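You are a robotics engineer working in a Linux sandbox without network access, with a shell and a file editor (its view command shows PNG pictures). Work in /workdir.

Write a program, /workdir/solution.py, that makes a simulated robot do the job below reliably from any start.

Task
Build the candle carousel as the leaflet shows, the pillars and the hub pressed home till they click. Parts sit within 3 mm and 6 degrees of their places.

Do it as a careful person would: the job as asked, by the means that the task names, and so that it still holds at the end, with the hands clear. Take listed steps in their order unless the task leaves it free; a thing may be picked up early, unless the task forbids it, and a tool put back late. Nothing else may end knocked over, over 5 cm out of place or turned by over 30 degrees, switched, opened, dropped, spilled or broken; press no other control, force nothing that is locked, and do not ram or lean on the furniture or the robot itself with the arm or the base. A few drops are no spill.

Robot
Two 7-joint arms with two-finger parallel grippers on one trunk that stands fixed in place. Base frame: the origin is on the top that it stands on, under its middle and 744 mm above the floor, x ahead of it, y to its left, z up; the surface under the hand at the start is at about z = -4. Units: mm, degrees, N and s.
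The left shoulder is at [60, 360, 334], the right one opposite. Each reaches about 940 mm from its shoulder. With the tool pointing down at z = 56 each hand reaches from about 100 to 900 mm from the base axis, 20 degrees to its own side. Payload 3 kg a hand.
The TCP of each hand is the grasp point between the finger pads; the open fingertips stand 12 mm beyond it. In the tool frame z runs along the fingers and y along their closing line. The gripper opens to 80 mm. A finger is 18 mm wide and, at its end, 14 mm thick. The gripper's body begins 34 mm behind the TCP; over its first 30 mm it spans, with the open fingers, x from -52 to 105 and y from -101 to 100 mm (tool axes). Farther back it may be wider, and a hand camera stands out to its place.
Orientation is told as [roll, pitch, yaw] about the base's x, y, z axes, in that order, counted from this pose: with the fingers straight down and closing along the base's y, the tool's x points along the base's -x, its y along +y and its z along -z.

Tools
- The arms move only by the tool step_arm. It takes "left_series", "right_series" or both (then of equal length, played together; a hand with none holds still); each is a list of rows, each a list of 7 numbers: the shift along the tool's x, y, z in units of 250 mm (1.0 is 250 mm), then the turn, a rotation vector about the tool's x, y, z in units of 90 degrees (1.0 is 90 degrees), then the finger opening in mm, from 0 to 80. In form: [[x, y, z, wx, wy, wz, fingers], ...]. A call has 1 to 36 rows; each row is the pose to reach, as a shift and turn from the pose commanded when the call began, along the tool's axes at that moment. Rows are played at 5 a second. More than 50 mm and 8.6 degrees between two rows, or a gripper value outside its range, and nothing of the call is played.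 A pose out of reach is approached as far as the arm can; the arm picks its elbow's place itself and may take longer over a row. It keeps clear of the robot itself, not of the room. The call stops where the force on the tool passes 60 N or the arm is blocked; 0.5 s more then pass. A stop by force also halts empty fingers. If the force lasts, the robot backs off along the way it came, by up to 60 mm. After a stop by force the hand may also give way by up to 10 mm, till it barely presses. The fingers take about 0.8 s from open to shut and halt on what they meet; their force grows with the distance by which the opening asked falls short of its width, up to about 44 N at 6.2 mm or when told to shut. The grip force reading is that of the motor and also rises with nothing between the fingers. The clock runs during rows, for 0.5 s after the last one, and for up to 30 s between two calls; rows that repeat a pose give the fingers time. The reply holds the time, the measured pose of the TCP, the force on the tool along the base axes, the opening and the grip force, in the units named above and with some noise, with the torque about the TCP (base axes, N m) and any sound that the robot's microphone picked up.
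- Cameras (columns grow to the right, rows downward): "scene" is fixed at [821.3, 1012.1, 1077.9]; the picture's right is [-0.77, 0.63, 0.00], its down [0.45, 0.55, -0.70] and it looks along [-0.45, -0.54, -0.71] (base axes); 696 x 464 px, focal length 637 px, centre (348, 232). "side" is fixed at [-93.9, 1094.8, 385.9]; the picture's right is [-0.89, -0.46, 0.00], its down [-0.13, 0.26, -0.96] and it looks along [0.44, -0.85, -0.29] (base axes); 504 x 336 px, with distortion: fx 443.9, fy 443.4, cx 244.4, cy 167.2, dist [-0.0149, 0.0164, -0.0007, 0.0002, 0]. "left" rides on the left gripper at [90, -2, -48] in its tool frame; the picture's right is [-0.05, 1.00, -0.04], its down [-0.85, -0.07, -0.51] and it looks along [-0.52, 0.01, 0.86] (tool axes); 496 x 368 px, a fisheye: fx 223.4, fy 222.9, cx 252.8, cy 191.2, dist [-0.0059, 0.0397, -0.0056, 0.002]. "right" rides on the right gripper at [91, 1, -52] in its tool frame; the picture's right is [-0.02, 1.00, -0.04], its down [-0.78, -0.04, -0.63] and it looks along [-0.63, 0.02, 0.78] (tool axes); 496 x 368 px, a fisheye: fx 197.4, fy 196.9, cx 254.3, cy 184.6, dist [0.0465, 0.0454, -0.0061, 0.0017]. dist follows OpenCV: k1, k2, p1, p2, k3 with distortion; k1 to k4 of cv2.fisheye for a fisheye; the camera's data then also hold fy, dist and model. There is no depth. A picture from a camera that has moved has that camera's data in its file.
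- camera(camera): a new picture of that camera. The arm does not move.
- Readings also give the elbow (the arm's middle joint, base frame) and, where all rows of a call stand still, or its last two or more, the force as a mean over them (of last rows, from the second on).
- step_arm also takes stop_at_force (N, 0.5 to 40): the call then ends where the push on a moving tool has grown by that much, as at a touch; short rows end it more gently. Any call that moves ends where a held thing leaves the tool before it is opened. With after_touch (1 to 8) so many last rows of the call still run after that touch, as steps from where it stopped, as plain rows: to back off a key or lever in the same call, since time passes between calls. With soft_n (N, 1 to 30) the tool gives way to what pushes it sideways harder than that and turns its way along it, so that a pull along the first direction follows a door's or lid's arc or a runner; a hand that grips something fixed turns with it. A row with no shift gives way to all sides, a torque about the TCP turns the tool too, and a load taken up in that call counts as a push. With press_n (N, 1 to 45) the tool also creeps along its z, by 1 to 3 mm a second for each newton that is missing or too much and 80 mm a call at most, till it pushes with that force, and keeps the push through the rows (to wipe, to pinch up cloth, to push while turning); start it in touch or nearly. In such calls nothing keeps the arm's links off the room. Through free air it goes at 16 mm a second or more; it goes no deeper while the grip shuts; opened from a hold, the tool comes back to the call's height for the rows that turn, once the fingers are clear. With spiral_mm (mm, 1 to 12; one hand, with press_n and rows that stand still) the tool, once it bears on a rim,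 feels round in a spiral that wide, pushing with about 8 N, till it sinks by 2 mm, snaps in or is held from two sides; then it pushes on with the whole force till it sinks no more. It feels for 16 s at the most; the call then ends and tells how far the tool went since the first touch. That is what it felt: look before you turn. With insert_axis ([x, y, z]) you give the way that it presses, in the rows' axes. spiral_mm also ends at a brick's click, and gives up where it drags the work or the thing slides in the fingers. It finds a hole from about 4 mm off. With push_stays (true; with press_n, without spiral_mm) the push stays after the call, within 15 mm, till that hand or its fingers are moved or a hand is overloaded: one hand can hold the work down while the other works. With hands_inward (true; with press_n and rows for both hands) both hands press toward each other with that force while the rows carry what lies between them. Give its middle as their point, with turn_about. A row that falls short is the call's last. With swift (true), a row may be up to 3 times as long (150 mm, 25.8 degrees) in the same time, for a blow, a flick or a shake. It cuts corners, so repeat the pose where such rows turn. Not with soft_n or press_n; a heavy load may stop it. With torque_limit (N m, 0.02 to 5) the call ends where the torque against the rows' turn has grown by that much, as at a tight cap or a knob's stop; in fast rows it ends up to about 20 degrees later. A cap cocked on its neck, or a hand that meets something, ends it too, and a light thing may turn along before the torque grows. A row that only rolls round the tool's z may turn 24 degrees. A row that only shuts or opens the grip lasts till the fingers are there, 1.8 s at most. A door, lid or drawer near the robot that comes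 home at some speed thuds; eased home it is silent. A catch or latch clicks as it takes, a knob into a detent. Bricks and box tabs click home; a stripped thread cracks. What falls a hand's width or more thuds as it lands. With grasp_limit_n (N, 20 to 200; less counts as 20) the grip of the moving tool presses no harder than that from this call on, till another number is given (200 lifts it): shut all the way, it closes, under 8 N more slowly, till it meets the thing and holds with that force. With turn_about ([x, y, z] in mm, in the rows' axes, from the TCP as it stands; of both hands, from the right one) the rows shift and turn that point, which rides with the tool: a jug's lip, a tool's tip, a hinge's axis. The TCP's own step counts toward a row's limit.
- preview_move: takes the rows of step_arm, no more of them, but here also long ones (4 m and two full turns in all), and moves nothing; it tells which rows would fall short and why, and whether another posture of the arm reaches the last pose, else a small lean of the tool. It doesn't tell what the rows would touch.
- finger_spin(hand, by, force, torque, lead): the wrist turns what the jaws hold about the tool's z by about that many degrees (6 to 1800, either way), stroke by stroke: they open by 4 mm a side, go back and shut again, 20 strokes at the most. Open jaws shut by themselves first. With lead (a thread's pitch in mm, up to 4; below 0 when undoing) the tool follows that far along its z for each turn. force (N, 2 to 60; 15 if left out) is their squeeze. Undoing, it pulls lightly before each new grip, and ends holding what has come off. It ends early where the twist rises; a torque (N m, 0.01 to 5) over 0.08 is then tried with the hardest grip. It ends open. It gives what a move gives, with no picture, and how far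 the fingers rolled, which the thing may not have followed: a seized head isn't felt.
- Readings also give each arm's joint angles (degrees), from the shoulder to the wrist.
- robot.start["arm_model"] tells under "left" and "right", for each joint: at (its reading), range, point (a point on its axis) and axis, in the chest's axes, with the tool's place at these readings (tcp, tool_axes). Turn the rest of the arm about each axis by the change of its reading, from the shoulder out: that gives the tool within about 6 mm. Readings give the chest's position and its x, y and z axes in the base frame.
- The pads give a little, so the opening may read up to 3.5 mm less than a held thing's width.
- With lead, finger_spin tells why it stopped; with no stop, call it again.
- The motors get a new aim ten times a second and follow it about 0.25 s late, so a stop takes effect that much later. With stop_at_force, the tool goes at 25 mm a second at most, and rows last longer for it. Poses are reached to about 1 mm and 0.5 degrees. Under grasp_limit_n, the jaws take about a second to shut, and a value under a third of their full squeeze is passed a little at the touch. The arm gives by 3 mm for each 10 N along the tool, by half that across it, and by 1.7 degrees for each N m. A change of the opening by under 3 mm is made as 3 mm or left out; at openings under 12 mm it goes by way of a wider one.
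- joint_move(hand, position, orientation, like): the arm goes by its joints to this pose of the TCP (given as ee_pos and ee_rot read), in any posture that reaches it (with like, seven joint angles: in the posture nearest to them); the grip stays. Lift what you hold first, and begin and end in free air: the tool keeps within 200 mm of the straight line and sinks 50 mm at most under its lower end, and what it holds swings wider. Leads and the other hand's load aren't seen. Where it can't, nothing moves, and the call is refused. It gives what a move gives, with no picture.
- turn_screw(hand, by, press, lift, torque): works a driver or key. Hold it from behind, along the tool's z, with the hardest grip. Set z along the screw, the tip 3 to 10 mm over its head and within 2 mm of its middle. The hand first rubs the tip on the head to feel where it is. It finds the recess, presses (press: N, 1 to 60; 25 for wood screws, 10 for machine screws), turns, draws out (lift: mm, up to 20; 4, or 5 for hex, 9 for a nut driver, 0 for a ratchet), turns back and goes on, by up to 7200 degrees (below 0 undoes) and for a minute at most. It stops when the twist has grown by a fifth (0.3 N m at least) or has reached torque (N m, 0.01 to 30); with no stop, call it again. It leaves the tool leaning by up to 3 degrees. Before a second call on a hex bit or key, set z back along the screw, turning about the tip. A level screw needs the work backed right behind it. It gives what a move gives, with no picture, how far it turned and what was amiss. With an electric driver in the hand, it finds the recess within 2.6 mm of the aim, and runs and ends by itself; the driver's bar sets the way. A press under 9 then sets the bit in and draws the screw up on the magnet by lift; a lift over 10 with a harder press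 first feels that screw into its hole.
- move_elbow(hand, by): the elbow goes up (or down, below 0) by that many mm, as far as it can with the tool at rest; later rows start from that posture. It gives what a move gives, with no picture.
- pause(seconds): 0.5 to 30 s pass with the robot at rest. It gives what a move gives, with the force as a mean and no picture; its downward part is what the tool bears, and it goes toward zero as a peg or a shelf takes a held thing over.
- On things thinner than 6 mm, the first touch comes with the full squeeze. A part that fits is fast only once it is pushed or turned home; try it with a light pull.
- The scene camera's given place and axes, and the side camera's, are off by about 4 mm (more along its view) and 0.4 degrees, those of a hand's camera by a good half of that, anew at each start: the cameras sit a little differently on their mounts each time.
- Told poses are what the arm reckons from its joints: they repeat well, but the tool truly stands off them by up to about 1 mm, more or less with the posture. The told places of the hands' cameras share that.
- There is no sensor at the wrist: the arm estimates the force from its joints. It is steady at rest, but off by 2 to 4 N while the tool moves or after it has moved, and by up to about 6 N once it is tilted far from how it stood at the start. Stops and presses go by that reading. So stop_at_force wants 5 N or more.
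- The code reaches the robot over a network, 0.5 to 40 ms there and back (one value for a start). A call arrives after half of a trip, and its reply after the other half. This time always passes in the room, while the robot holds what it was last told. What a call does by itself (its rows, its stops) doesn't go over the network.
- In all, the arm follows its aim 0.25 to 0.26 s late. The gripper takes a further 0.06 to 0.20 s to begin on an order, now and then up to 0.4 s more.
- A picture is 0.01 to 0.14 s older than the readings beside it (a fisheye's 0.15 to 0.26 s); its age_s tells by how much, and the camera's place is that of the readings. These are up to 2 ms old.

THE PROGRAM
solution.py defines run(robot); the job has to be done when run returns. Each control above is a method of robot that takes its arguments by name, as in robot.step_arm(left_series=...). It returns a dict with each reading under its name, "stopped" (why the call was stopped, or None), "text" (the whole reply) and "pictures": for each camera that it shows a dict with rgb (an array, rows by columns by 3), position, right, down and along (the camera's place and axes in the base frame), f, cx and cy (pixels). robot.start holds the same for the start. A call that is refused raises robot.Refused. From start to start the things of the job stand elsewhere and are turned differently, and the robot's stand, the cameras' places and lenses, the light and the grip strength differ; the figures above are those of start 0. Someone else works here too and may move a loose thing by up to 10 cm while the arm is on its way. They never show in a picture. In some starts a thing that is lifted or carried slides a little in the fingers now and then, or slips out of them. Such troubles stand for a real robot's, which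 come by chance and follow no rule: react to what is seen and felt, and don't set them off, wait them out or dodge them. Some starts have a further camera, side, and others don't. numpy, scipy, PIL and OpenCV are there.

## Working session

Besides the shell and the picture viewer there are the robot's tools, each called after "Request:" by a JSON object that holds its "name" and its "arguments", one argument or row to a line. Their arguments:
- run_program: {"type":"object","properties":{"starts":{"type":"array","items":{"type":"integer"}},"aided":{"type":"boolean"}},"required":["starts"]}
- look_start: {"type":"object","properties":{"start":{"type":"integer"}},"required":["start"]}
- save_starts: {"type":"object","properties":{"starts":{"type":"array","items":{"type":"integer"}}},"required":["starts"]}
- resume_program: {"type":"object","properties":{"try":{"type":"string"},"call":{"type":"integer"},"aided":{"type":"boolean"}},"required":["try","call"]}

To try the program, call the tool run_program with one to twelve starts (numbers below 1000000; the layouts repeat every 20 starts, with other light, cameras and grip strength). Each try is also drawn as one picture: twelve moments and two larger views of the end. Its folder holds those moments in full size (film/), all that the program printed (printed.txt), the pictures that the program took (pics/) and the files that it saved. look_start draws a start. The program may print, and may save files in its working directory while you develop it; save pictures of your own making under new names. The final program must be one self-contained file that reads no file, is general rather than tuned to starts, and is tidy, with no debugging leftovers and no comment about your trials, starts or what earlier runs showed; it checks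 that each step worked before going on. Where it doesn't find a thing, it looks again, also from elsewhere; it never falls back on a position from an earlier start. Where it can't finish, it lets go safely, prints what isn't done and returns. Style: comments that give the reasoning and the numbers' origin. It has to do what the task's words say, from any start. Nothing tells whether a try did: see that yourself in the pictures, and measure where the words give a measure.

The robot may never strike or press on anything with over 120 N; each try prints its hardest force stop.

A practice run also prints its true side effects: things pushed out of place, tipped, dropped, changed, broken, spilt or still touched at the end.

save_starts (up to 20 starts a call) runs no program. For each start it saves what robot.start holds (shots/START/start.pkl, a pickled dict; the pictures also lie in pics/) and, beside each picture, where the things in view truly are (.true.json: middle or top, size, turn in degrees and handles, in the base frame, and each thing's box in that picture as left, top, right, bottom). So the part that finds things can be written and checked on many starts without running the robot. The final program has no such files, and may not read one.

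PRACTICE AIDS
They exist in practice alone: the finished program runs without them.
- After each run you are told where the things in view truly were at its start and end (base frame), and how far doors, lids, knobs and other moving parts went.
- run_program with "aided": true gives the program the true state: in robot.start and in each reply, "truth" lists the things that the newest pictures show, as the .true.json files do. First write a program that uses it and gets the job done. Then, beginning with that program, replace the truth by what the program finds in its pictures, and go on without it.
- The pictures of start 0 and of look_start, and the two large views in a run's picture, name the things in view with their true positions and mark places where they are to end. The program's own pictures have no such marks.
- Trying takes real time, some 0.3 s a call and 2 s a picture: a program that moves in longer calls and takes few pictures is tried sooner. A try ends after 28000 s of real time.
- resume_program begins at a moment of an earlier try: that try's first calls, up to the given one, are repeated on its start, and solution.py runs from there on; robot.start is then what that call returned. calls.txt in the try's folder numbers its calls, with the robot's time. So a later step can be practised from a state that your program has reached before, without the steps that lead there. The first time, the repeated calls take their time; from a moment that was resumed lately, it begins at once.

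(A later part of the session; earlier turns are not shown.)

Request:
{"name": "run_program", "arguments": {
  "starts": [9],
  "aided": true
}}

```text
start 9: the program ran to its end; ended at 77 s after 83 calls; force stops 0; side effects: none; picture: runs/004_start9/film.png
truly, at the start (base frame, mm): carousel base middle [339.0, -43.0, 13.0], turned -60.0 degrees; spindle middle [474.0, 172.0, 95.0], turned -91.0 degrees; carousel disc middle [284.0, 208.0, 12.0], turned -82.0 degrees; fir tree middle [271.0, 367.0, 25.0], turned -176.0 degrees; toadstool middle [321.0, 306.0, 18.0], turned -83.0 degrees; wooden bell middle [256.0, 294.0, 19.0], turned -165.0 degrees; three-armed crown middle [420.0, -312.0, 18.0], turned -16.0 degrees; vane middle [262.0, -435.0, 19.0], turned -97.0 degrees; vane middle [308.0, -440.0, 19.0], turned -97.0 degrees; vane middle [354.0, -446.0, 19.0], turned -97.0 degrees; vane middle [400.0, -451.0, 19.0], turned -97.0 degrees; vane middle [446.0, -457.0, 19.0], turned -97.0 degrees; vane middle [492.0, -463.0, 19.0], turned -97.0 degrees; small red candle middle [386.0, 309.0, 30.0], turned 173.0 degrees; small red candle middle [385.0, 265.0, 30.0], turned 119.0 degrees; small red candle middle [404.0, 217.0, 30.0], turned -32.0 degrees
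truly, at the end (base frame, mm): carousel base middle [339.0, -43.0, 13.0], turned -60.0 degrees; spindle middle [474.0, 172.0, 95.0], turned -91.0 degrees; carousel disc middle [284.0, 208.0, 12.0], turned -82.0 degrees; fir tree middle [271.0, 367.0, 25.0], turned -176.0 degrees; toadstool middle [321.0, 306.0, 18.0], turned -83.0 degrees; wooden bell middle [256.0, 294.0, 19.0], turned -165.0 degrees; three-armed crown middle [420.0, -312.0, 18.0], turned -16.0 degrees; vane middle [262.0, -435.0, 19.0], turned -97.0 degrees; vane middle [308.0, -440.0, 19.0], turned -97.0 degrees; vane middle [354.0, -446.0, 19.0], turned -97.0 degrees; vane middle [400.0, -451.0, 19.0], turned -97.0 degrees; vane middle [446.0, -457.0, 19.0], turned -97.0 degrees; vane middle [492.0, -463.0, 19.0], turned -97.0 degrees; small red candle middle [386.0, 309.0, 30.0], turned 173.0 degrees; small red candle middle [385.0, 265.0, 30.0], turned 119.0 degrees; small red candle middle [404.0, 217.0, 30.0], turned -32.0 degrees
side [ 400.3 -150.   399.6] [0.0, 0.1, 0.0] [400.6, 48.3, 474.0] [-0.3, -74.9, -89.7] [400.          48.40999463 473.99237211]
side2 [ 400.4 -149.6  329.9] [0.0, 0.1, 0.0] [400.6, 48.4, 474.0] [-0.3, -74.9, -89.7] [400.          48.40999463 473.99237211]
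side3 [ 460.6 -150.1  359.8] [0.0, 0.1, 0.0] [400.7, 48.5, 474.0] [-0.3, -74.9, -89.7] [400.          48.40999463 473.99237211]
side4 [ 339.9 -149.7  359.2] [0.0, 0.1, 0.0] [400.5, 48.4, 474.0] [-0.3, -74.9, -89.7] [400.          48.40999463 473.99237211]
side5 [ 400.2 -150.3  479.7] [0.0, 0.1, 0.0] [400.6, 48.4, 474.0] [-0.3, -74.9, -89.7] [400.          48.40999463 473.99237211]
front [ 400.3 -149.3  399.8] [0.1, 0.0, 89.9] [400.6, 48.4, 474.0] [-0.3, -74.9, -89.7] [400.          48.40999463 473.99237211]
front2 [400.  -59.8 379.4] [0.1, 0.0, 89.9] [400.6, 48.4, 474.0] [-0.3, -74.9, -89.7] [400.          48.40999463 473.99237211]
front3 [4.003e+02 1.000e-01 4.400e+02] [0.1, 0.0, 89.9] [400.6, 48.5, 474.0] [-0.3, -74.9, -89.7] [400.          48.40999463 473.99237211]
front4 [403.   24.7 432.2] [0.1, -1.6, 89.8] [403.0, 56.7, 471.9] [-0.3, -74.8, -89.3] [400.          48.40999463 473.99237211]
front5 [403.1  25.1 432.3] [0.1, -1.6, 89.8] [403.1, 57.1, 472.0] [0.0, -74.8, -89.6] [400.          48.40999463 473.99237211]
front6 [403.1  25.1 432.2] [0.0, -1.5, 89.7] [403.1, 57.2, 471.9] [0.2, -74.8, -89.8] [400.          48.40999463 473.99237211]
diag [391.5  -2.3 437.9] [-0.9, -2.4, 49.6] [412.9, 61.6, 476.6] [-1.6, -75.3, -88.0] [400.          48.40999463 473.99237211]
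back [ 399.8 -150.2  399.3] [0.1, 0.0, -80.2] [400.4, 48.2, 474.3] [-0.3, -74.9, -89.7] [400.          48.40999463 473.99237211]
back2 [ 400.  -100.   459.6] [0.1, 0.0, -80.2] [400.4, 48.3, 474.3] [-0.3, -74.9, -89.7] [400.          48.40999463 473.99237211]
```

```bash
cd /workdir && F=($(ls runs/004_start9/pics/*.png | grep -v 000_)); echo ${F[@]}; python3 dev/sheet.py v/a.png 4 1 1 ${F[@]:0:9} ${F[10]} ${F[12]} ${F[13]}
```

```text
runs/004_start9/pics/006_left.png runs/004_start9/pics/010_left.png runs/004_start9/pics/015_left.png runs/004_start9/pics/020_left.png runs/004_start9/pics/024_left.png runs/004_start9/pics/029_left.png runs/004_start9/pics/033_left.png runs/004_start9/pics/038_left.png runs/004_start9/pics/042_left.png runs/004_start9/pics/047_left.png runs/004_start9/pics/052_left.png runs/004_start9/pics/056_left.png runs/004_start9/pics/062_left.png runs/004_start9/pics/067_left.png runs/004_start9/pics/073_right.png runs/004_start9/pics/077_right.png runs/004_start9/pics/082_right.png runs/004_start9/pics/086_right.png runs/004_start9/pics/091_right.png runs/004_start9/pics/096_right.png
```

View /workdir/v/a.png

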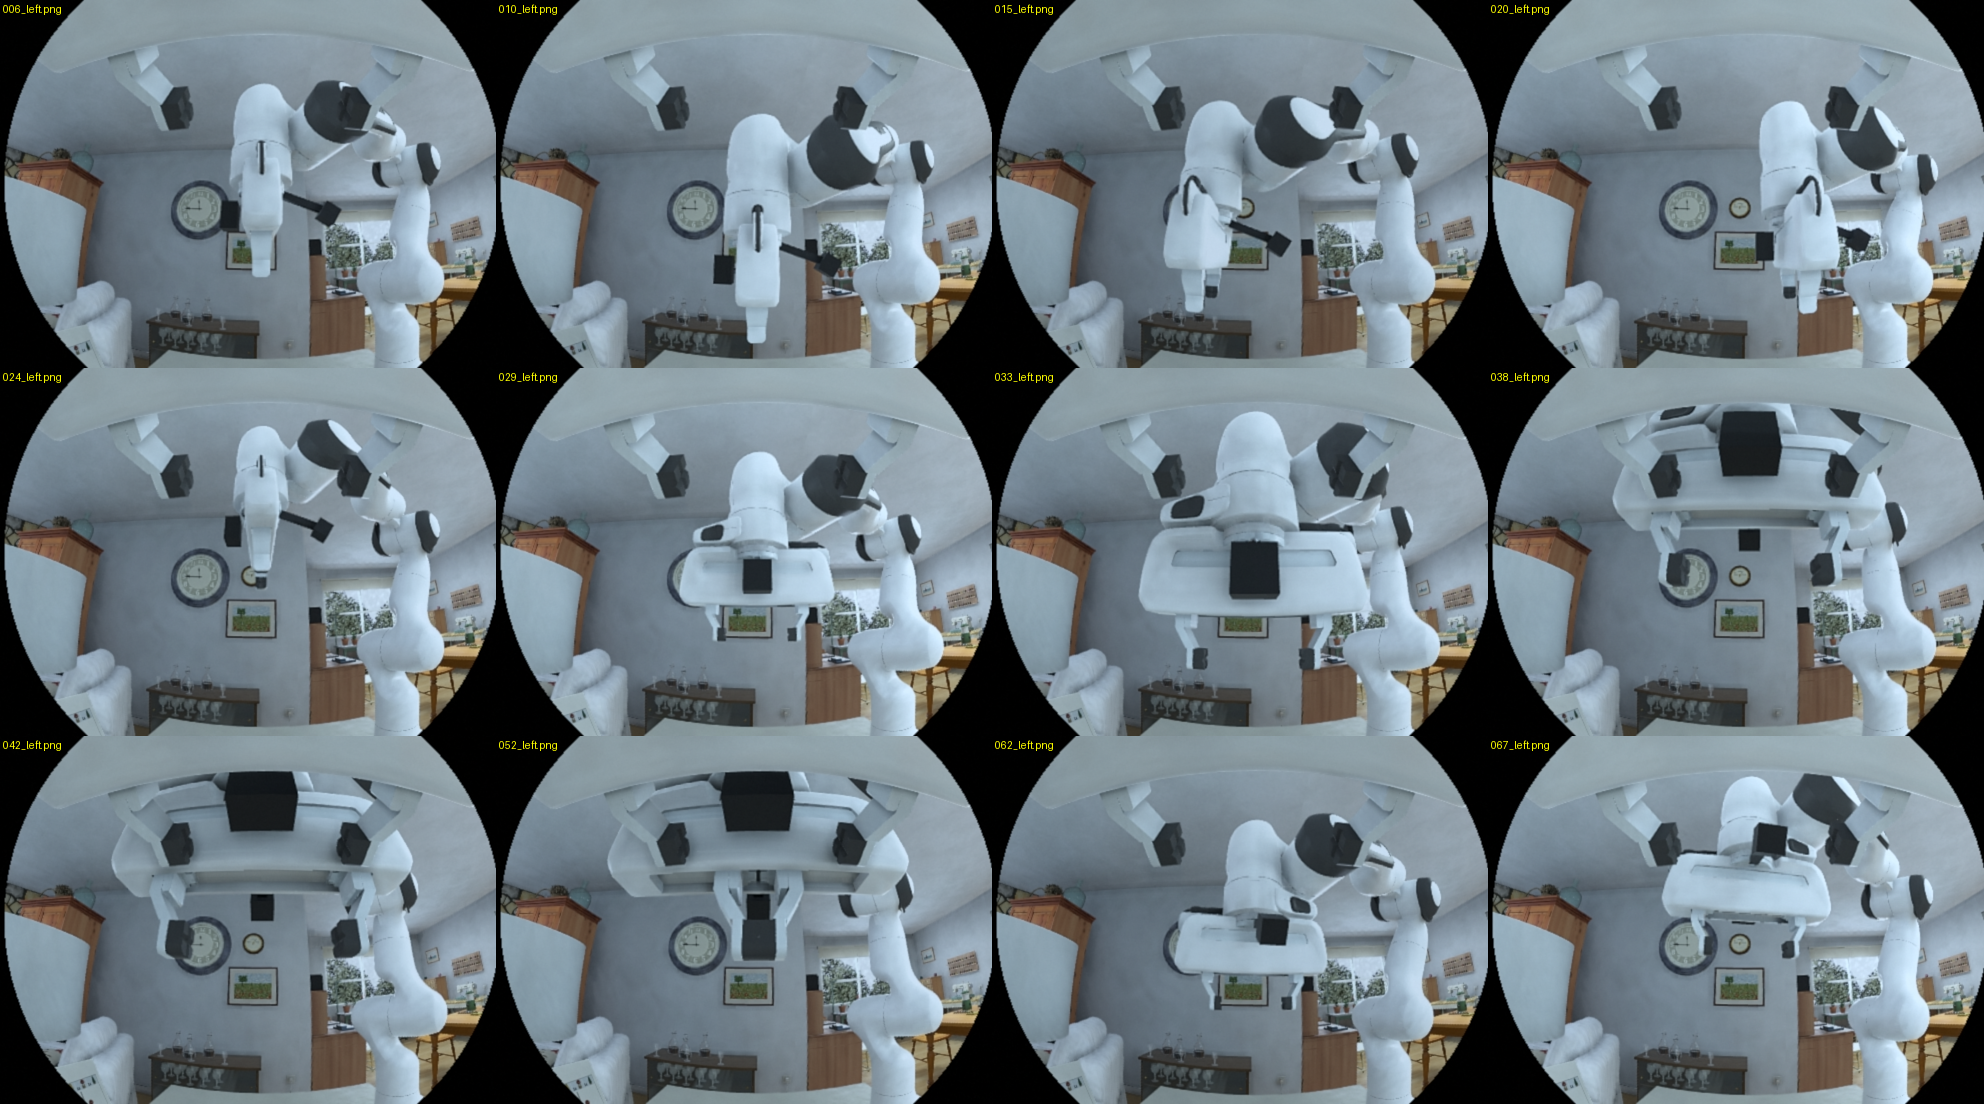

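```bash
cd /workdir && cat > dev/t1.py <<'EOF'
import pickle,sys; sys.path.insert(0,'dev')
from cam import *
log=pickle.load(open('runs/004_start9/log.pkl','rb'))
def rect(c,o,ex,ey,xr,yr,k,step=20):
    X,Y=np.meshgrid(np.arange(xr[0],xr[1],1/k),np.arange(yr[0],yr[1],1/k))
    uv=proj(c,o+X[...,None]*ex+Y[...,None]*ey).astype(np.float32)
    im=cv2.remap(c['rgb'],uv[...,0],uv[...,1],cv2.INTER_CUBIC)[:,:,::-1].copy()
    for x in range(int(np.ceil(xr[0]/step))*step,xr[1],step):
        cv2.putText(im,str(x),(int((x-xr[0])*k)-8,12),0,0.35,(0,255,255))
        for y in range(int(np.ceil(yr[0]/step))*step,yr[1],step):
            cv2.drawMarker(im,(int((x-xr[0])*k),int((y-yr[0])*k)),(0,255,255),0,4)
            cv2.putText(im,str(y),(0,int((y-yr[0])*k)+4),0,0.35,(0,255,255))
    return im
if __name__=='__main__':
    D={l[0]:l for l in log}
    o=[]
    for t in('side','side5'):
        _,c,p,R,w=D[t]; o.append(rect(c,p,R[:,0],R[:,2],(-80,130),(-150,30),3))
    _,c,p,R,w=D['front2']; o.append(rect(c,p,R[:,1],R[:,2],(-110,110),(-150,30),3))
    top=np.hstack(o)
    o=[]
    _,c,p,R,w=D['front4']; o.append(cv2.resize(c['rgb'][120:240,110:360,::-1],None,fx=4,fy=4,interpolation=cv2.INTER_CUBIC))
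    c=load('runs/003_start0/pics/013_left.png'); o.append(cv2.resize(c['rgb'][260:340,110:190,::-1],None,fx=6,fy=6,interpolation=cv2.INTER_CUBIC)); o.append(cv2.resize(c['rgb'][260:340,325:398,::-1],None,fx=6,fy=6,interpolation=cv2.INTER_CUBIC))
    b=np.hstack(o); b=(255*(b/255.)**0.6).astype(np.uint8); b=np.pad(b,((0,0),(0,top.shape[1]-b.shape[1]),(0,0)))
    cv2.imwrite('v/a.png',np.vstack([top,b]))
    from x_lib import rpy
    for i in range(20):
        s=pickle.load(open(f'shots/{i}/start.pkl','rb'))
        print(i,[ (rpy(*s[h+'_ee_rot']).T@(s['pictures'][h]['position']-s[h+'_ee_pos'])).round(1) for h in('left','right')])
EOF
python3 dev/t1.py; pip list 2>/dev/null | head -60; which gcc g++ cc
```

```text
0 [array([ 91.3,  -2.9, -49.4]), array([ 89.8,   0.3, -52.5])]
1 [array([ 94.3,   4.8, -54.9]), array([ 84.9,  -5.9, -54.4])]
2 [array([ 94.1,  -5.2, -53.4]), array([ 84.9,   4.2, -50. ])]
3 [array([ 83.5,  -2.4, -49.3]), array([ 93.1,   0.3, -54.6])]
4 [array([ 90.8,  -1.4, -52. ]), array([ 88.5,  -1. , -50.6])]
5 [array([ 86.4,  -3.8, -55.2]), array([ 86.7,   2.4, -54.7])]
6 [array([ 86.5,   3.3, -52.9]), array([ 89. ,   0. , -49.9])]
7 [array([ 85.9,  -7. , -51.3]), array([ 87.6,  -1.1, -51.4])]
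8 [array([ 86.9,  -0.6, -53.1]), array([ 85.6,   2.6, -52.2])]
9 [array([ 88.7,   4.3, -51.1]), array([ 86. ,  -2.8, -53.5])]
10 [array([ 82.3,  -5.7, -48.8]), array([ 82.9,   5.3, -51.3])]
11 [array([ 85.4,   0.7, -52.8]), array([ 92.4,  -1.4, -54.7])]
12 [array([ 84.2,  -6. , -48.9]), array([ 87.5,  -0.6, -52.1])]
13 [array([ 91.2,   2.3, -51.2]), array([ 89.5,  -0.4, -54.7])]
14 [array([ 88.3,  -3.3, -50.5]), array([ 90.6,   2.6, -53.4])]
15 [array([ 87.6,  -2.9, -53. ]), array([ 85. ,  -1.4, -48.9])]
16 [array([ 88.9,  -0.8, -53.8]), array([ 90.8,  -4. , -52.1])]
17 [array([ 89.5,   4.5, -52.4]), array([ 88.9,  -6.3, -53.5])]
18 [array([ 82.9,  -0.9, -49. ]), array([ 84.8,  -0.6, -53.7])]
19 [array([ 84.7,   1.4, -49.9]), array([ 87.6,   2.3, -53.3])]which: no gcc in (/usr/local/sbin:/usr/local/bin:/usr/sbin:/usr/bin:/sbin:/bin)
which: no g++ in (/usr/local/sbin:/usr/local/bin:/usr/sbin:/usr/bin:/sbin:/bin)
which: no cc in (/usr/local/sbin:/usr/local/bin:/usr/sbin:/usr/bin:/sbin:/bin)
```

View /workdir/v/a.png

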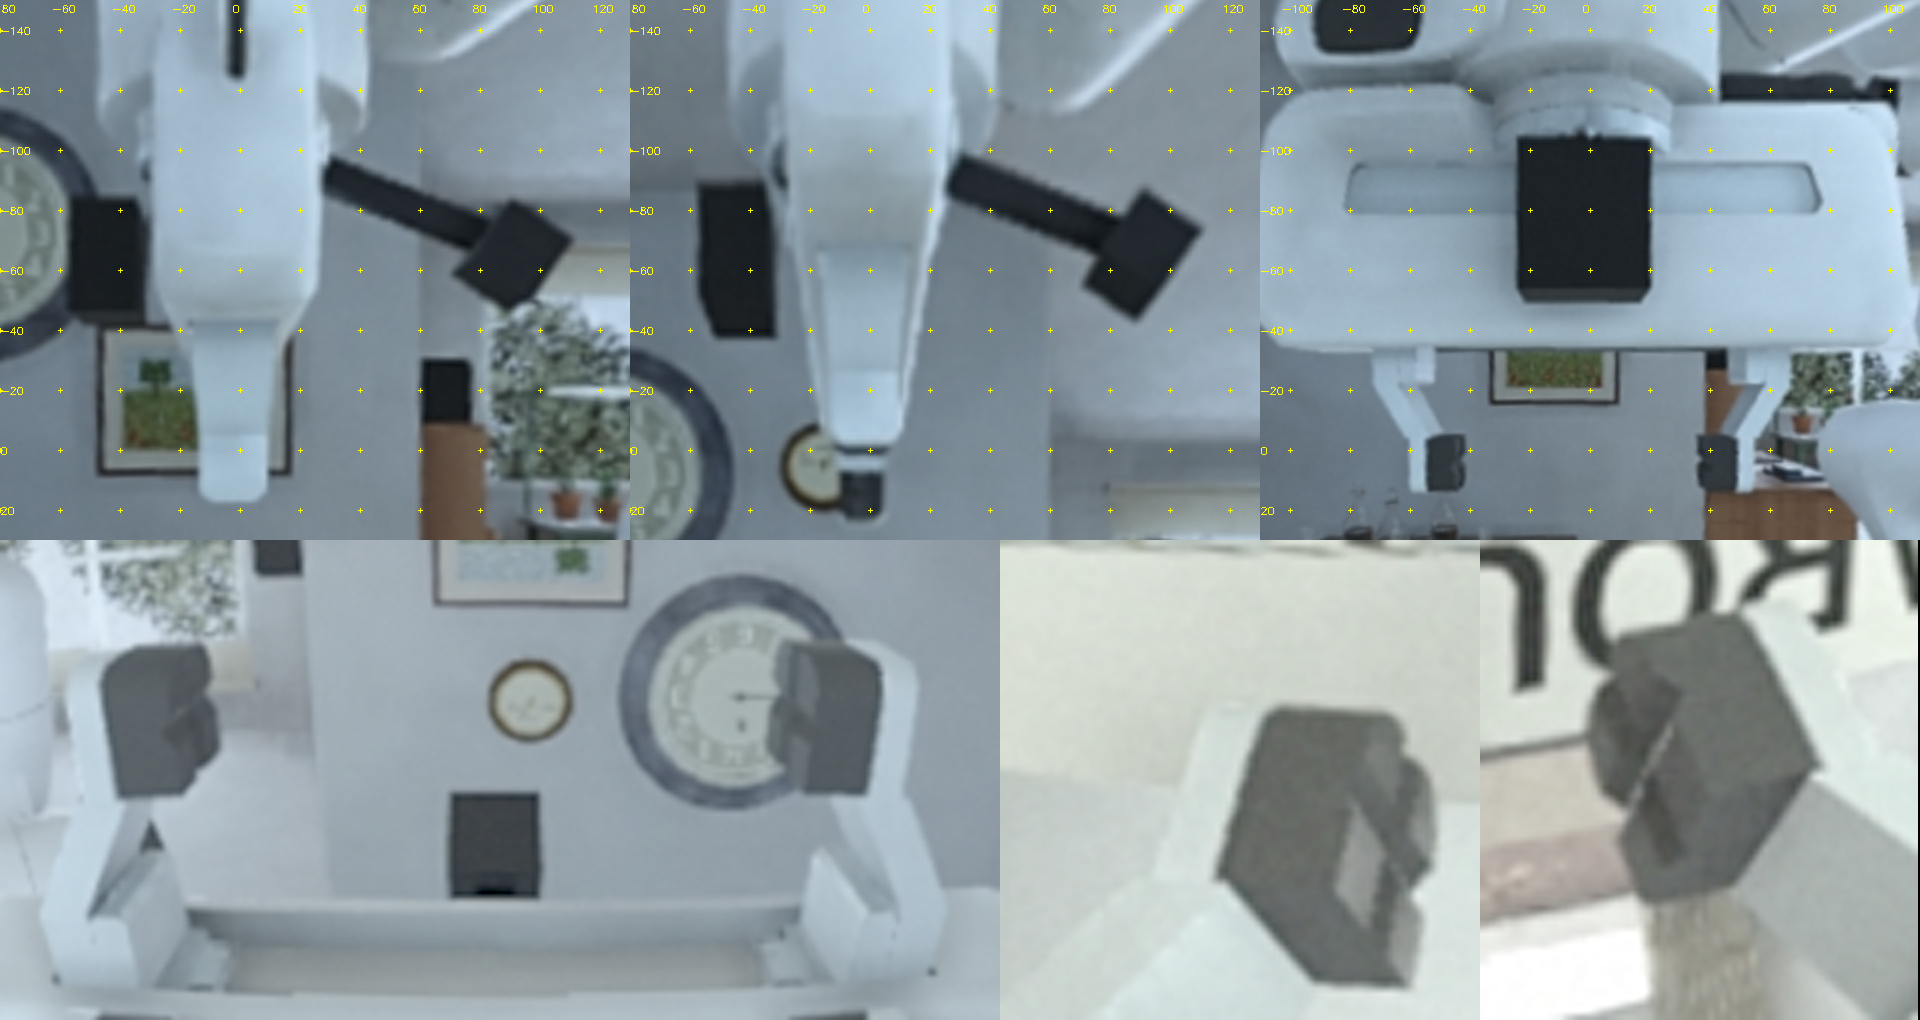

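```bash
cd /workdir
mkdir -p src && cat > src/a_head.py <<'EOF'
"""Builds the candle carousel of the leaflet with two arms and their hand cameras."""
import cv2
import numpy as np
from scipy import ndimage
from scipy.spatial.transform import Rotation

EOF
cat > src/b_geom.py <<'EOF'

# ---------------------------------------------------------------------------
# Poses: 4 x 4 matrices, lengths in mm, angles in degrees
# ---------------------------------------------------------------------------
UP = np.array([0.0, 0.0, 1.0])
FINGERS_DOWN = np.diag([-1.0, 1.0, -1.0])  # the tool's axes at roll = pitch = yaw = 0


class Failed(Exception):
    """A step did not work; the text says what was seen or felt."""


def vec(*values):
    return np.array(values, float)


def norm(v):
    return np.linalg.norm(v, axis=-1)


def unit(v):
    return v / np.maximum(norm(v), 1e-9)[..., None]


def wrap(angle, period=360.0):
    return (angle + period / 2) % period - period / 2


def polar(radius, angle, z=0.0):
    return vec(radius * np.cos(np.radians(angle)), radius * np.sin(np.radians(angle)), z)


def bearing(v):
    return np.degrees(np.arctan2(v[1], v[0]))


def angle_between(a, b):
    return np.degrees(np.arccos(np.clip(unit(a) @ unit(b), -1, 1)))


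def turn(rotvec):
    return cv2.Rodrigues(np.radians(np.asarray(rotvec, float)))[0]


def turn_of(matrix):
    return Rotation.from_matrix(matrix).as_rotvec(degrees=True)


def turn_onto(a, b):
    """The smallest rotation that takes direction a to direction b."""
    return turn(unit(np.cross(a, b)) * angle_between(a, b))


def pose(position=(0, 0, 0), axes=None):
    T = np.eye(4)
    T[:3, 3] = position
    if axes is not None:
        T[:3, :3] = axes
    return T


def upright(position, yaw=0.0):
    return pose(position, turn(UP * yaw))


def inverse(T):
    return pose(-T[:3, :3].T @ T[:3, 3], T[:3, :3].T)


def apply(T, points):
    return np.asarray(points, float) @ T[:3, :3].T + T[:3, 3]


def shifted(T, by):
    return pose(T[:3, 3] + by, T[:3, :3])


def between(A, B, share):
    """The pose that share of the straight way from A to B."""
    rotvec = turn_of(A[:3, :3].T @ B[:3, :3])
    return pose(A[:3, 3] + share * (B[:3, 3] - A[:3, 3]), A[:3, :3] @ turn(share * rotvec))


def lean_of(T):
    return angle_between(T[:3, 2], UP)


def tool_axes(yaw, tilt=0.0):
    """Fingers down, tilted about their closing line (above 0 the camera rises), then yawed.

    At yaw 0 the camera is on the robot's side of the fingers.
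    """
    return turn(UP * yaw) @ turn((0, tilt, 0)) @ FINGERS_DOWN

EOF
cat > src/c_kin.py <<'EOF'

class Chain:
    """An arm's kinematics, from robot.start["arm_model"]; it serves to choose postures."""

    def __init__(self, model, chest):
        self.zero = np.array(model["at"], float)
        self.low, self.high = np.array(model["range"], float).T
        self.points = apply(chest, model["point"])
        self.axes = unit(np.array(model["axis"], float) @ chest[:3, :3].T)
        tool = Rotation.from_matrix(np.array(model["tool_axes"], float).T).as_matrix()
        self.tool = chest @ pose(model["tcp"], tool)
        self.shoulder = self.points[0]

    def forward(self, joints):
        """The tool's pose, and a point on each joint's axis with that axis."""
        R, t = np.eye(3), np.zeros(3)
        points, axes = np.empty((7, 3)), np.empty((7, 3))
        for i, change in enumerate(joints - self.zero):
            points[i], axes[i] = R @ self.points[i] + t, R @ self.axes[i]
            R = R @ turn(self.axes[i] * change)
            t = points[i] - R @ self.points[i]
        return pose(t, R) @ self.tool, points, axes

    def margin(self, joints):
        return min((joints - self.low).min(), (self.high - joints).min())

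    def solve(self, goal, seed):
        """Joints near seed that reach goal, or None.

        The spare freedom keeps the elbow up (third joint near 0) and the joints off their limits.
        """
        joints = np.array(seed, float)
        for step in range(60):
            T, points, axes = self.forward(joints)
            # 300 mm of shift count like one radian of turn.
            miss = np.r_[(goal[:3, 3] - T[:3, 3]) / 300, cv2.Rodrigues(goal[:3, :3] @ T[:3, :3].T)[0].ravel()]
            if step > 14 and norm(miss) < 0.002:
                return joints
            J = np.vstack([np.cross(axes, T[:3, 3] - points).T / 300, axes.T])
            back = J.T @ np.linalg.inv(J @ J.T + 0.002 * np.eye(6))
            change = np.degrees(back @ miss)
            if step < 14:
                wish = 0.5 * (np.maximum(self.low + 20 - joints, 0) - np.maximum(joints + 20 - self.high, 0))
                wish[2] -= 0.4 * joints[2]
                change += wish - back @ (J @ wish)
            change *= min(1.0, 25 / max(np.abs(change).max(), 1e-9))
            joints = np.clip(joints + change, self.low + 1, self.high - 1)
        return None

    def postures(self, goal):
        """The distinct elbow-up postures that reach goal, the least twisted forearm first."""
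        found = []
        heading = bearing(goal[:3, 3] - 200 * goal[:3, 2] - self.shoulder) * self.axes[0, 2]
        for twist in (0, 100, -100):
            seed = vec(heading, 0, 0, 130, twist, 60, -45)
            # The last joint only rolls the tool, so its seed follows from the roll that is missing.
            T, _, axes = self.forward(seed)
            x_axis = turn_onto(goal[:3, 2], T[:3, 2]) @ goal[:3, 0]
            seed[6] += np.degrees(np.arctan2(np.cross(T[:3, 0], x_axis) @ axes[6], T[:3, 0] @ x_axis))
            joints = self.solve(goal, seed)
            if joints is not None and all(np.abs(joints - other).max() > 30 for other in found):
                found.append(joints)
        return sorted(found, key=lambda joints: abs(joints[4]))

EOF
cat > dev/x_arm.py <<'EOF'
import pickle
np.set_printoptions(suppress=True,precision=2,linewidth=200)
class XArm:
    def __init__(s,robot,name):
        s.r=robot; s.n=name; st=robot.start
        import os
        if 'arm_model' in st: s.chain=Chain(st['arm_model'][name],pose(st['chest position'],np.array(st['chest axes']).T))
        s.take(st); s.g=s.w
    def take(s,o):
        s.o=o; s.T=pose(o[s.n+'_ee_pos'],Rotation.from_euler('xyz',o[s.n+'_ee_rot'],degrees=True).as_matrix()@FINGERS_DOWN)
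        s.w=o[s.n+'_gripper_width']; s.F=np.array(o[s.n+'_wrist_force']); s.q=np.array(o[s.n+'_joint angles'])
        extra=[l for l in o['text'].split('\n') if not l.startswith(('left_','right_','chest','clock','left joints','right joints'))]
        if extra: print('   >>',extra)
        return o
    def go(s,T=None,g=None,v=40,w=8,hold=0,**k):
        T=s.T if T is None else T
        if g is not None: s.g=g
        D=inverse(s.T)@T; rv=turn_of(D[:3,:3])
        n=int(min(36-hold,max(1,np.ceil(norm(D[:3,3])/v),np.ceil(norm(rv)/w))))
        rows=[[*map(float,D[:3,3]*t/250),*map(float,rv*t/90),float(s.g)] for t in list(np.arange(1,n+1)/n)+[1]*hold]
        return s.take(s.r.step_arm(**{s.n+'_series':rows},**k))
    def jm(s,T):
        Q=s.chain.postures(T)
        if not Q: print('no IK',T[:3,3]); return False
        try:
            t0=s.o['clock']
            s.take(s.r.joint_move(hand=s.n,position=T[:3,3].tolist(),orientation=Rotation.from_matrix(T[:3,:3]@FINGERS_DOWN).as_euler('xyz',degrees=True).tolist(),like=Q[0].tolist()))
            print('jm',s.n,T[:3,3],'err',s.T[:3,3]-T[:3,3],'dq',(s.q-Q[0]).round(0),'q',s.q,'t',round(s.o['clock']-t0,1)); return True
        except s.r.Refused as e: print('refused',e); return False
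    def pic(s):
        s.take(s.r.pause(seconds=0.5))
        o=s.r.camera(camera=s.n); s.co=o; p=o['pictures'][s.n]; p['tool']=s.T; p['w']=s.w; p['truth']=o.get('truth'); return p
EOF
cat > dev/e1.py <<'EOF'
def run(robot):
    L=XArm(robot,'left'); R=XArm(robot,'right'); log=[]
    tr=robot.start['truth']
    G=lambda n,i=0:[t for t in tr if t['name']==n][i]
    CAM=vec(88,0,-52)
    def watch(a,sign):
        Rw=tool_axes(90*sign,-55); a.jm(pose(vec(420,-sign*130,330)-Rw@CAM,Rw))
    def show(a,b,tag,sign,pts):
        for i,(d,yaw,tilt) in enumerate(pts):
            Rm=tool_axes(yaw,tilt); a.go(pose(vec(420,0,330)-Rm[:,2]*d,Rm)); p=b.pic(); a.take(b.o); log.append((f'{tag}_show{i}',p,a.T,a.w))
    def do(a,b,tag,xy,z,yaw,tilt,sign,pts,g=45):
        T=pose(vec(*xy,z),tool_axes(yaw,tilt)); a.go(g=g)
        if not a.jm(pose(vec(*xy,max(z+80,230)),T[:3,:3])): return
        a.go(shifted(T,UP*45)); log.append((tag+'_hover',a.pic(),a.T,a.w))
        for k in range(3):
            a.go(T,v=15); print('err',a.T[:3,3]-T[:3,3],turn_of(a.T[:3,:3]@T[:3,:3].T),a.F)
        log.append((tag+'_at',a.pic(),a.T,a.w))
        a.go(g=0); print(tag,'width',a.w,a.F,a.o[a.n+'_gripper_force']); a.go(shifted(T,UP*40),v=10)
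        H=pose(vec(*xy,max(z+220,260)),T[:3,:3]); a.go(H); log.append((tag+'_held',a.pic(),a.T,a.w)); print(a.w)
        W=pose(vec(420,sign*90,470),tool_axes(pts[0][1],0)); a.jm(W)
        show(a,b,tag,sign,pts); print([t for t in b.co['truth'] if t['centre'][2]>200])
        a.go(W); a.jm(H); a.go(shifted(T,UP*30)); a.go(shifted(T,UP*30)); a.go(T,v=5,stop_at_force=8); a.go(g=g); a.go(H)
    R.go(shifted(R.T,vec(-100,-100,80))); L.go(shifted(L.T,vec(0,0,80)))
    watch(R,1)
    t=G('fir tree'); 
    for n,dz in (('wooden bell',22),('toadstool',30),('fir tree',28)):
        t=G(n); do(L,R,n,t['centre'][:2],t['foot_top_z'][0]+dz,20,20,1,[(25,-90,0),(25,-90,-40)])
    t=G('carousel disc'); do(L,R,'disc',t['centre'][:2],t['foot_top_z'][0]+26,0,20,1,[(25,-90,18),(25,-90,-30)],g=36)
    t=G('small red candle',0); do(L,R,'candle',t['centre'][:2],t['foot_top_z'][0]+50,0,20,1,[(35,-90,18),(35,-90,-20)],g=30)
    t=G('spindle'); do(L,R,'spindle',t['centre'][:2],t['foot_top_z'][1]-15,0,0,1,[(150,-90,0),(170,-90,-20)])
    L.jm(pose(vec(420,350,400),tool_axes(0,0))); R.jm(pose(vec(420,-300,400),tool_axes(0,0)))
    watch(L,-1)
    t=G('three-armed crown'); c=vec(*t['centre'])
    t=G('vane',3); c=vec(*t['centre'])-polar(24,t['yaw']); do(R,L,'vane',c[:2],t['foot_top_z'][1]-6,t['yaw'],0,-1,[(15,0,0),(15,60,0),(15,90,-40)],g=30)
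    pickle.dump(log,open('log.pkl','wb'))
EOF
sed -i 's/\[(15,0,0),(15,60,0),(15,90,-40)\]/[(15,90,0),(15,75,0),(15,90,-40)]/' dev/e1.py
cat src/a_head.py src/b_geom.py src/c_kin.py dev/x_arm.py dev/e1.py > solution.py; python3 -c "
from solution import *
import time
s=pickle.load(open('shots/1/start.pkl','rb'))
for h in('left','right'):
    c=Chain(s['arm_model'][h],pose(s['chest position']))
    print(c.forward(vec(71.6, 30.8, -35.1, 132.0, 22.0, -2.4, 16.3))[0][:3,3])
c=Chain(s['arm_model']['left'],pose(s['chest position']))
t=time.time()
for r in (160,200,240,280):
  for tilt in (0,10,20,30,45):
    print(r,tilt,[ (z,[int(c.margin(q)) for q in c.postures(pose((60+r,360,z),tool_axes(0,tilt)))]) for z in (25,70,120,180,230,300)])
print(time.time()-t)
"
```

```text
[577.2   53.81 122.99]
[577.31 -53.89 122.92]
160 0 [(25, []), (70, []), (120, []), (180, []), (230, []), (300, [])]
160 10 [(25, []), (70, []), (120, []), (180, []), (230, []), (300, [])]
160 20 [(25, []), (70, []), (120, []), (180, []), (230, []), (300, [5])]
160 30 [(25, []), (70, []), (120, []), (180, []), (230, [1]), (300, [9])]
160 45 [(25, [9]), (70, [6]), (120, [5]), (180, [6]), (230, [9]), (300, [15])]
200 0 [(25, [8, 9]), (70, []), (120, []), (180, []), (230, []), (300, [])]
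200 10 [(25, []), (70, []), (120, []), (180, []), (230, []), (300, [4])]
200 20 [(25, []), (70, []), (120, []), (180, []), (230, [1]), (300, [9])]
200 30 [(25, [5]), (70, [3]), (120, [2]), (180, [4]), (230, [7]), (300, [14])]
200 45 [(25, [15]), (70, [13]), (120, [12]), (180, [13]), (230, [15]), (300, [21])]
240 0 [(25, [10, 10]), (70, []), (120, []), (180, []), (230, []), (300, [3])]
240 10 [(25, []), (70, []), (120, []), (180, []), (230, [1]), (300, [9])]
240 20 [(25, [5]), (70, [3]), (120, [2]), (180, [4]), (230, [7]), (300, [14])]
240 30 [(25, [12]), (70, [10]), (120, [9]), (180, [11]), (230, [14]), (300, [20])]
240 45 [(25, [22]), (70, [20]), (120, [19]), (180, [20]), (230, [22]), (300, [27])]
280 0 [(25, [9, 9]), (70, []), (120, []), (180, []), (230, [1]), (300, [8])]
280 10 [(25, [5]), (70, [3]), (120, [2]), (180, [4]), (230, [7]), (300, [14])]
280 20 [(25, [12]), (70, [10]), (120, [9]), (180, [11]), (230, [14]), (300, [20])]
280 30 [(25, [18]), (70, [17]), (120, [16]), (180, [18]), (230, [20]), (300, [26])]
280 45 [(25, [29]), (70, [28]), (120, [27]), (180, [27]), (230, [30]), (300, [34])]
1.7203166484832764
```

```bash
cd /workdir && python3 - <<'EOF'
s=open('dev/e1.py').read()
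s=s.replace("    watch(L,-1)\n","    watch(L,-1); R.jm(pose(vec(420,-430,250),tool_axes(0,15))); p=R.pic(); tr=p['truth']; log.append(('tray',p,R.T,R.w)); print(tr)\n")
s=s.replace("+dz,20,20,1","+dz,-20,22,1").replace("    pickle.dump(log,open('log.pkl','wb'))","")
s=s.replace("a.go(g=g); a.go(H)","a.go(g=g); a.go(H); pickle.dump(log,open('log.pkl','wb'))")
s+="    print(' '*3000)\n"
open('dev/e1.py','w').write(s)
EOF
cat src/a_head.py src/b_geom.py src/c_kin.py dev/x_arm.py dev/e1.py > solution.py
```

```text
(no output)
```

Request:
{"name": "run_program", "arguments": {
  "starts": [4],
  "aided": true
}}

```text
start 4: the program ran to its end; ended at 244 s after 215 calls; force stops 4, the hardest at 80 N; side effects: none; picture: runs/005_start4/film.png
truly, at the start (base frame, mm): carousel base middle [349.0, -104.0, 18.0], turned -54.0 degrees; spindle middle [510.0, 120.0, 102.0], turned -94.0 degrees; carousel disc middle [329.0, 153.0, 18.0], turned -173.0 degrees; fir tree middle [362.0, 276.0, 31.0], turned 59.0 degrees; toadstool middle [314.0, 224.0, 24.0], turned -159.0 degrees; wooden bell middle [303.0, 300.0, 25.0], turned 143.0 degrees; three-armed crown middle [437.0, -325.0, 19.0], turned 143.0 degrees; vane middle [219.0, -476.0, 25.0], turned -105.0 degrees; vane middle [264.0, -488.0, 25.0], turned -105.0 degrees; vane middle [309.0, -500.0, 25.0], turned -105.0 degrees; vane middle [354.0, -512.0, 25.0], turned -105.0 degrees; vane middle [399.0, -524.0, 25.0], turned -105.0 degrees; vane middle [444.0, -537.0, 25.0], turned -105.0 degrees; small red candle middle [448.0, 241.0, 36.0], turned 105.0 degrees; small red candle middle [425.0, 215.0, 36.0], turned 123.0 degrees; small red candle middle [437.0, 147.0, 36.0],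 turned 17.0 degrees
truly, at the end (base frame, mm): carousel base middle [349.0, -104.0, 18.0], turned -54.0 degrees; spindle middle [512.0, 121.0, 102.0], turned -94.0 degrees; carousel disc middle [329.0, 155.0, 18.0], turned -173.0 degrees; fir tree middle [362.0, 276.0, 31.0], turned 60.0 degrees; toadstool middle [314.0, 224.0, 24.0], turned -159.0 degrees; wooden bell middle [295.0, 303.0, 25.0], turned 142.0 degrees; three-armed crown middle [442.0, -329.0, 19.0], turned 143.0 degrees; vane middle [223.0, -477.0, 25.0], turned -105.0 degrees; vane middle [268.0, -489.0, 25.0], turned -105.0 degrees; vane middle [313.0, -502.0, 25.0], turned -105.0 degrees; vane middle [358.0, -514.0, 25.0], turned -105.0 degrees; vane middle [403.0, -526.0, 25.0], turned -105.0 degrees; vane middle [448.0, -538.0, 25.0], turned -105.0 degrees; small red candle middle [423.0, 240.0, 23.0], turned 84.0 degrees; small red candle middle [425.0, 215.0, 36.0], turned 123.0 degrees; small red candle middle [437.0, 147.0, 36.0], turned 17.0 degrees
```

```bash
cd /workdir; grep -v "^ *$" runs/005_start4/printed.txt | cut -c1-210 | sed 's/  */ /g' | awk '!/^jm/ || NR<30' | head -90; cat > dev/t2.py <<'EOF'
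import pickle,sys; sys.path.insert(0,'dev')
from cam import *
log=pickle.load(open(sys.argv[1],'rb'))
ims=[]
for tag,c,T,w in log:
    if 'show' in tag:
        im=c['rgb'][::-1,::-1,::-1][60:330,130:370].copy(); cv2.putText(im,tag,(0,12),0,0.45,(0,255,255)); ims.append(im)
while len(ims)%8: ims.append(ims[0]*0)
cv2.imwrite('v/a.png',np.vstack([np.hstack(ims[i:i+8]) for i in range(0,len(ims),8)]))
EOF
python3 dev/t2.py runs/005_start4/log.pkl
```

```text
jm right [420. -36.93 372.26] err [-0.5 -0.27 0.34] dq [-1. 1. 1. 0. 2. -0. -2.] q [ 99.7 -51.7 -65.2 152.5 -2.8 19. -57. ] t 4.9
jm left [303. 300. 230.] err [-0.2 -0.3 -0.2] dq [ 0. -0. -0. 0. -0. -0. -0.] q [ 15.4 -32. -0.2 163.2 -2. 70.7 -3.9] t 2.8
 >> ['stops so far: 1, the hardest at 68 N', 'stopped in row 3 (left hand): the force on the tool passed its limit at 68 N (the readings are from after the stop); the commanded pose is now the measured one']
err [ 1. 0.2 13. ] [-0. -0. 0.1] [-0.4 0.1 -0.8]
 >> ['stops so far: 1, the hardest at 68 N']
err [ 3.8 -0.6 8.6] [-1.15 -2.88 0.13] [-3.8 0.7 28.9]
 >> ['stops so far: 1, the hardest at 68 N']
err [ 3.4 -0.9 7.9] [-1.3 -3.04 0.27] [-3.6 2.9 55.4]
 >> ['stops so far: 1, the hardest at 68 N']
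 >> ['stops so far: 2, the hardest at 80 N', 'stopped in row 1 (left hand): the force on the tool passed its limit at 80 N (the readings are from after the stop); the commanded pose is now the measured one']
wooden bell width 17.0 [0.8 0.1 2.3] 65.5
 >> ['stops so far: 2, the hardest at 80 N']
 >> ['stops so far: 2, the hardest at 80 N']
 >> ['stops so far: 2, the hardest at 80 N']
16.9
 >> ['stops so far: 2, the hardest at 80 N']
jm left [420. 90. 470.] err [-0.3 0. 0.4] dq [-1. -0. 1. 0. 0. -0. -0.] q [ 36.1 -20.1 0.6 119.6 0.3 80.4 -53.4] t 1.9
 >> ['stops so far: 2, the hardest at 80 N']
 >> ['stops so far: 2, the hardest at 80 N']
 >> ['stops so far: 2, the hardest at 80 N']
 >> ['stops so far: 2, the hardest at 80 N']
 >> ['stops so far: 2, the hardest at 80 N']
 >> ['stops so far: 2, the hardest at 80 N']
[{'name': 'wooden bell', 'centre': [420.0, 12.0, 340.0], 'size': [26.0, 26.0, 47.0], 'yaw': 60.0, 'tilt': 57, 'foot_top_z': [314.0, 366.0]}]
 >> ['stops so far: 2, the hardest at 80 N']
 >> ['stops so far: 2, the hardest at 80 N']
jm left [303. 300. 260.] err [-0.8 0.3 -0.3] dq [-1. -0. 1. 0. 0. -0. -0.] q [ 14.6 -35.4 0.5 160.8 -1.6 76.6 -4.3] t 2.1
 >> ['stops so far: 2, the hardest at 80 N']
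 >> ['stops so far: 2, the hardest at 80 N']
 >> ['stops so far: 2, the hardest at 80 N', "stopped in row 6 (left hand): the force on the tool changed by as much as was asked; the commanded pose now lies on the row's line, as far along as the tool got"]
 >> ['stops so far: 2, the hardest at 80 N']
 >> ['stops so far: 2, the hardest at 80 N']
 >> ['stops so far: 2, the hardest at 80 N']
 >> ['stops so far: 2, the hardest at 80 N']
 >> ['stops so far: 2, the hardest at 80 N']
 >> ['stops so far: 2, the hardest at 80 N']
 >> ['stops so far: 2, the hardest at 80 N']
err [0.8 0.1 0.9] [ 0.23 -0.19 -0.11] [ 0.8 -0.6 3.5]
 >> ['stops so far: 2, the hardest at 80 N']
err [ 0.1 -0.3 0.8] [ 0.25 -0.41 -0.15] [1.7 0. 7. ]
 >> ['stops so far: 2, the hardest at 80 N']
err [0.4 0. 0.7] [-0.01 -0.31 0.26] [ 1.1 -0.6 7.9]
 >> ['stops so far: 2, the hardest at 80 N']
 >> ['stops so far: 2, the hardest at 80 N']
toadstool width 23.8 [1.4 0.3 8.6] 64.3
 >> ['stops so far: 2, the hardest at 80 N']
 >> ['stops so far: 2, the hardest at 80 N']
 >> ['stops so far: 2, the hardest at 80 N']
23.8
 >> ['stops so far: 2, the hardest at 80 N']
 >> ['stops so far: 2, the hardest at 80 N']
 >> ['stops so far: 2, the hardest at 80 N']
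 >> ['stops so far: 2, the hardest at 80 N']
 >> ['stops so far: 2, the hardest at 80 N']
 >> ['stops so far: 2, the hardest at 80 N']
 >> ['stops so far: 2, the hardest at 80 N']
[{'name': 'toadstool', 'centre': [419.0, 7.0, 343.0], 'size': [26.0, 26.0, 45.0], 'yaw': 150.0, 'tilt': 60, 'foot_top_z': [316.0, 370.0]}]
 >> ['stops so far: 2, the hardest at 80 N']
 >> ['stops so far: 2, the hardest at 80 N']
 >> ['stops so far: 2, the hardest at 80 N']
 >> ['stops so far: 2, the hardest at 80 N']
 >> ['stops so far: 2, the hardest at 80 N']
 >> ['stops so far: 2, the hardest at 80 N']
 >> ['stops so far: 2, the hardest at 80 N']
 >> ['stops so far: 2, the hardest at 80 N']
 >> ['stops so far: 2, the hardest at 80 N']
 >> ['stops so far: 2, the hardest at 80 N']
 >> ['stops so far: 2, the hardest at 80 N']
 >> ['stops so far: 2, the hardest at 80 N']
err [ 0.1 -0.1 -0.3] [ 0.11 -0.25 0.03] [0.7 0.3 1.5]
 >> ['stops so far: 2, the hardest at 80 N']
err [-0.1 0.1 -0.5] [-0.26 0.1 0.01] [0.6 0.3 1.2]
 >> ['stops so far: 2, the hardest at 80 N']
err [-0.1 0.3 0.4] [-0.26 0.1 0.01] [0.5 0.5 0.9]
 >> ['stops so far: 2, the hardest at 80 N']
 >> ['stops so far: 2, the hardest at 80 N']
fir tree width 20.6 [0.5 0.5 0.9] 65.2
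 >> ['stops so far: 2, the hardest at 80 N']
 >> ['stops so far: 2, the hardest at 80 N']
 >> ['stops so far: 2, the hardest at 80 N']
20.6
 >> ['stops so far: 2, the hardest at 80 N']
 >> ['stops so far: 2, the hardest at 80 N']
 >> ['stops so far: 2, the hardest at 80 N']
 >> ['stops so far: 2, the hardest at 80 N']
 >> ['stops so far: 2, the hardest at 80 N']
 >> ['stops so far: 2, the hardest at 80 N']
 >> ['stops so far: 2, the hardest at 80 N']
[{'name': 'fir tree', 'centre': [420.0, 16.0, 350.0], 'size': [25.0, 25.0, 58.0], 'yaw': -4.0, 'tilt': 61, 'foot_top_z': [323.0, 377.0]}]
 >> ['stops so far: 2, the hardest at 80 N']
```

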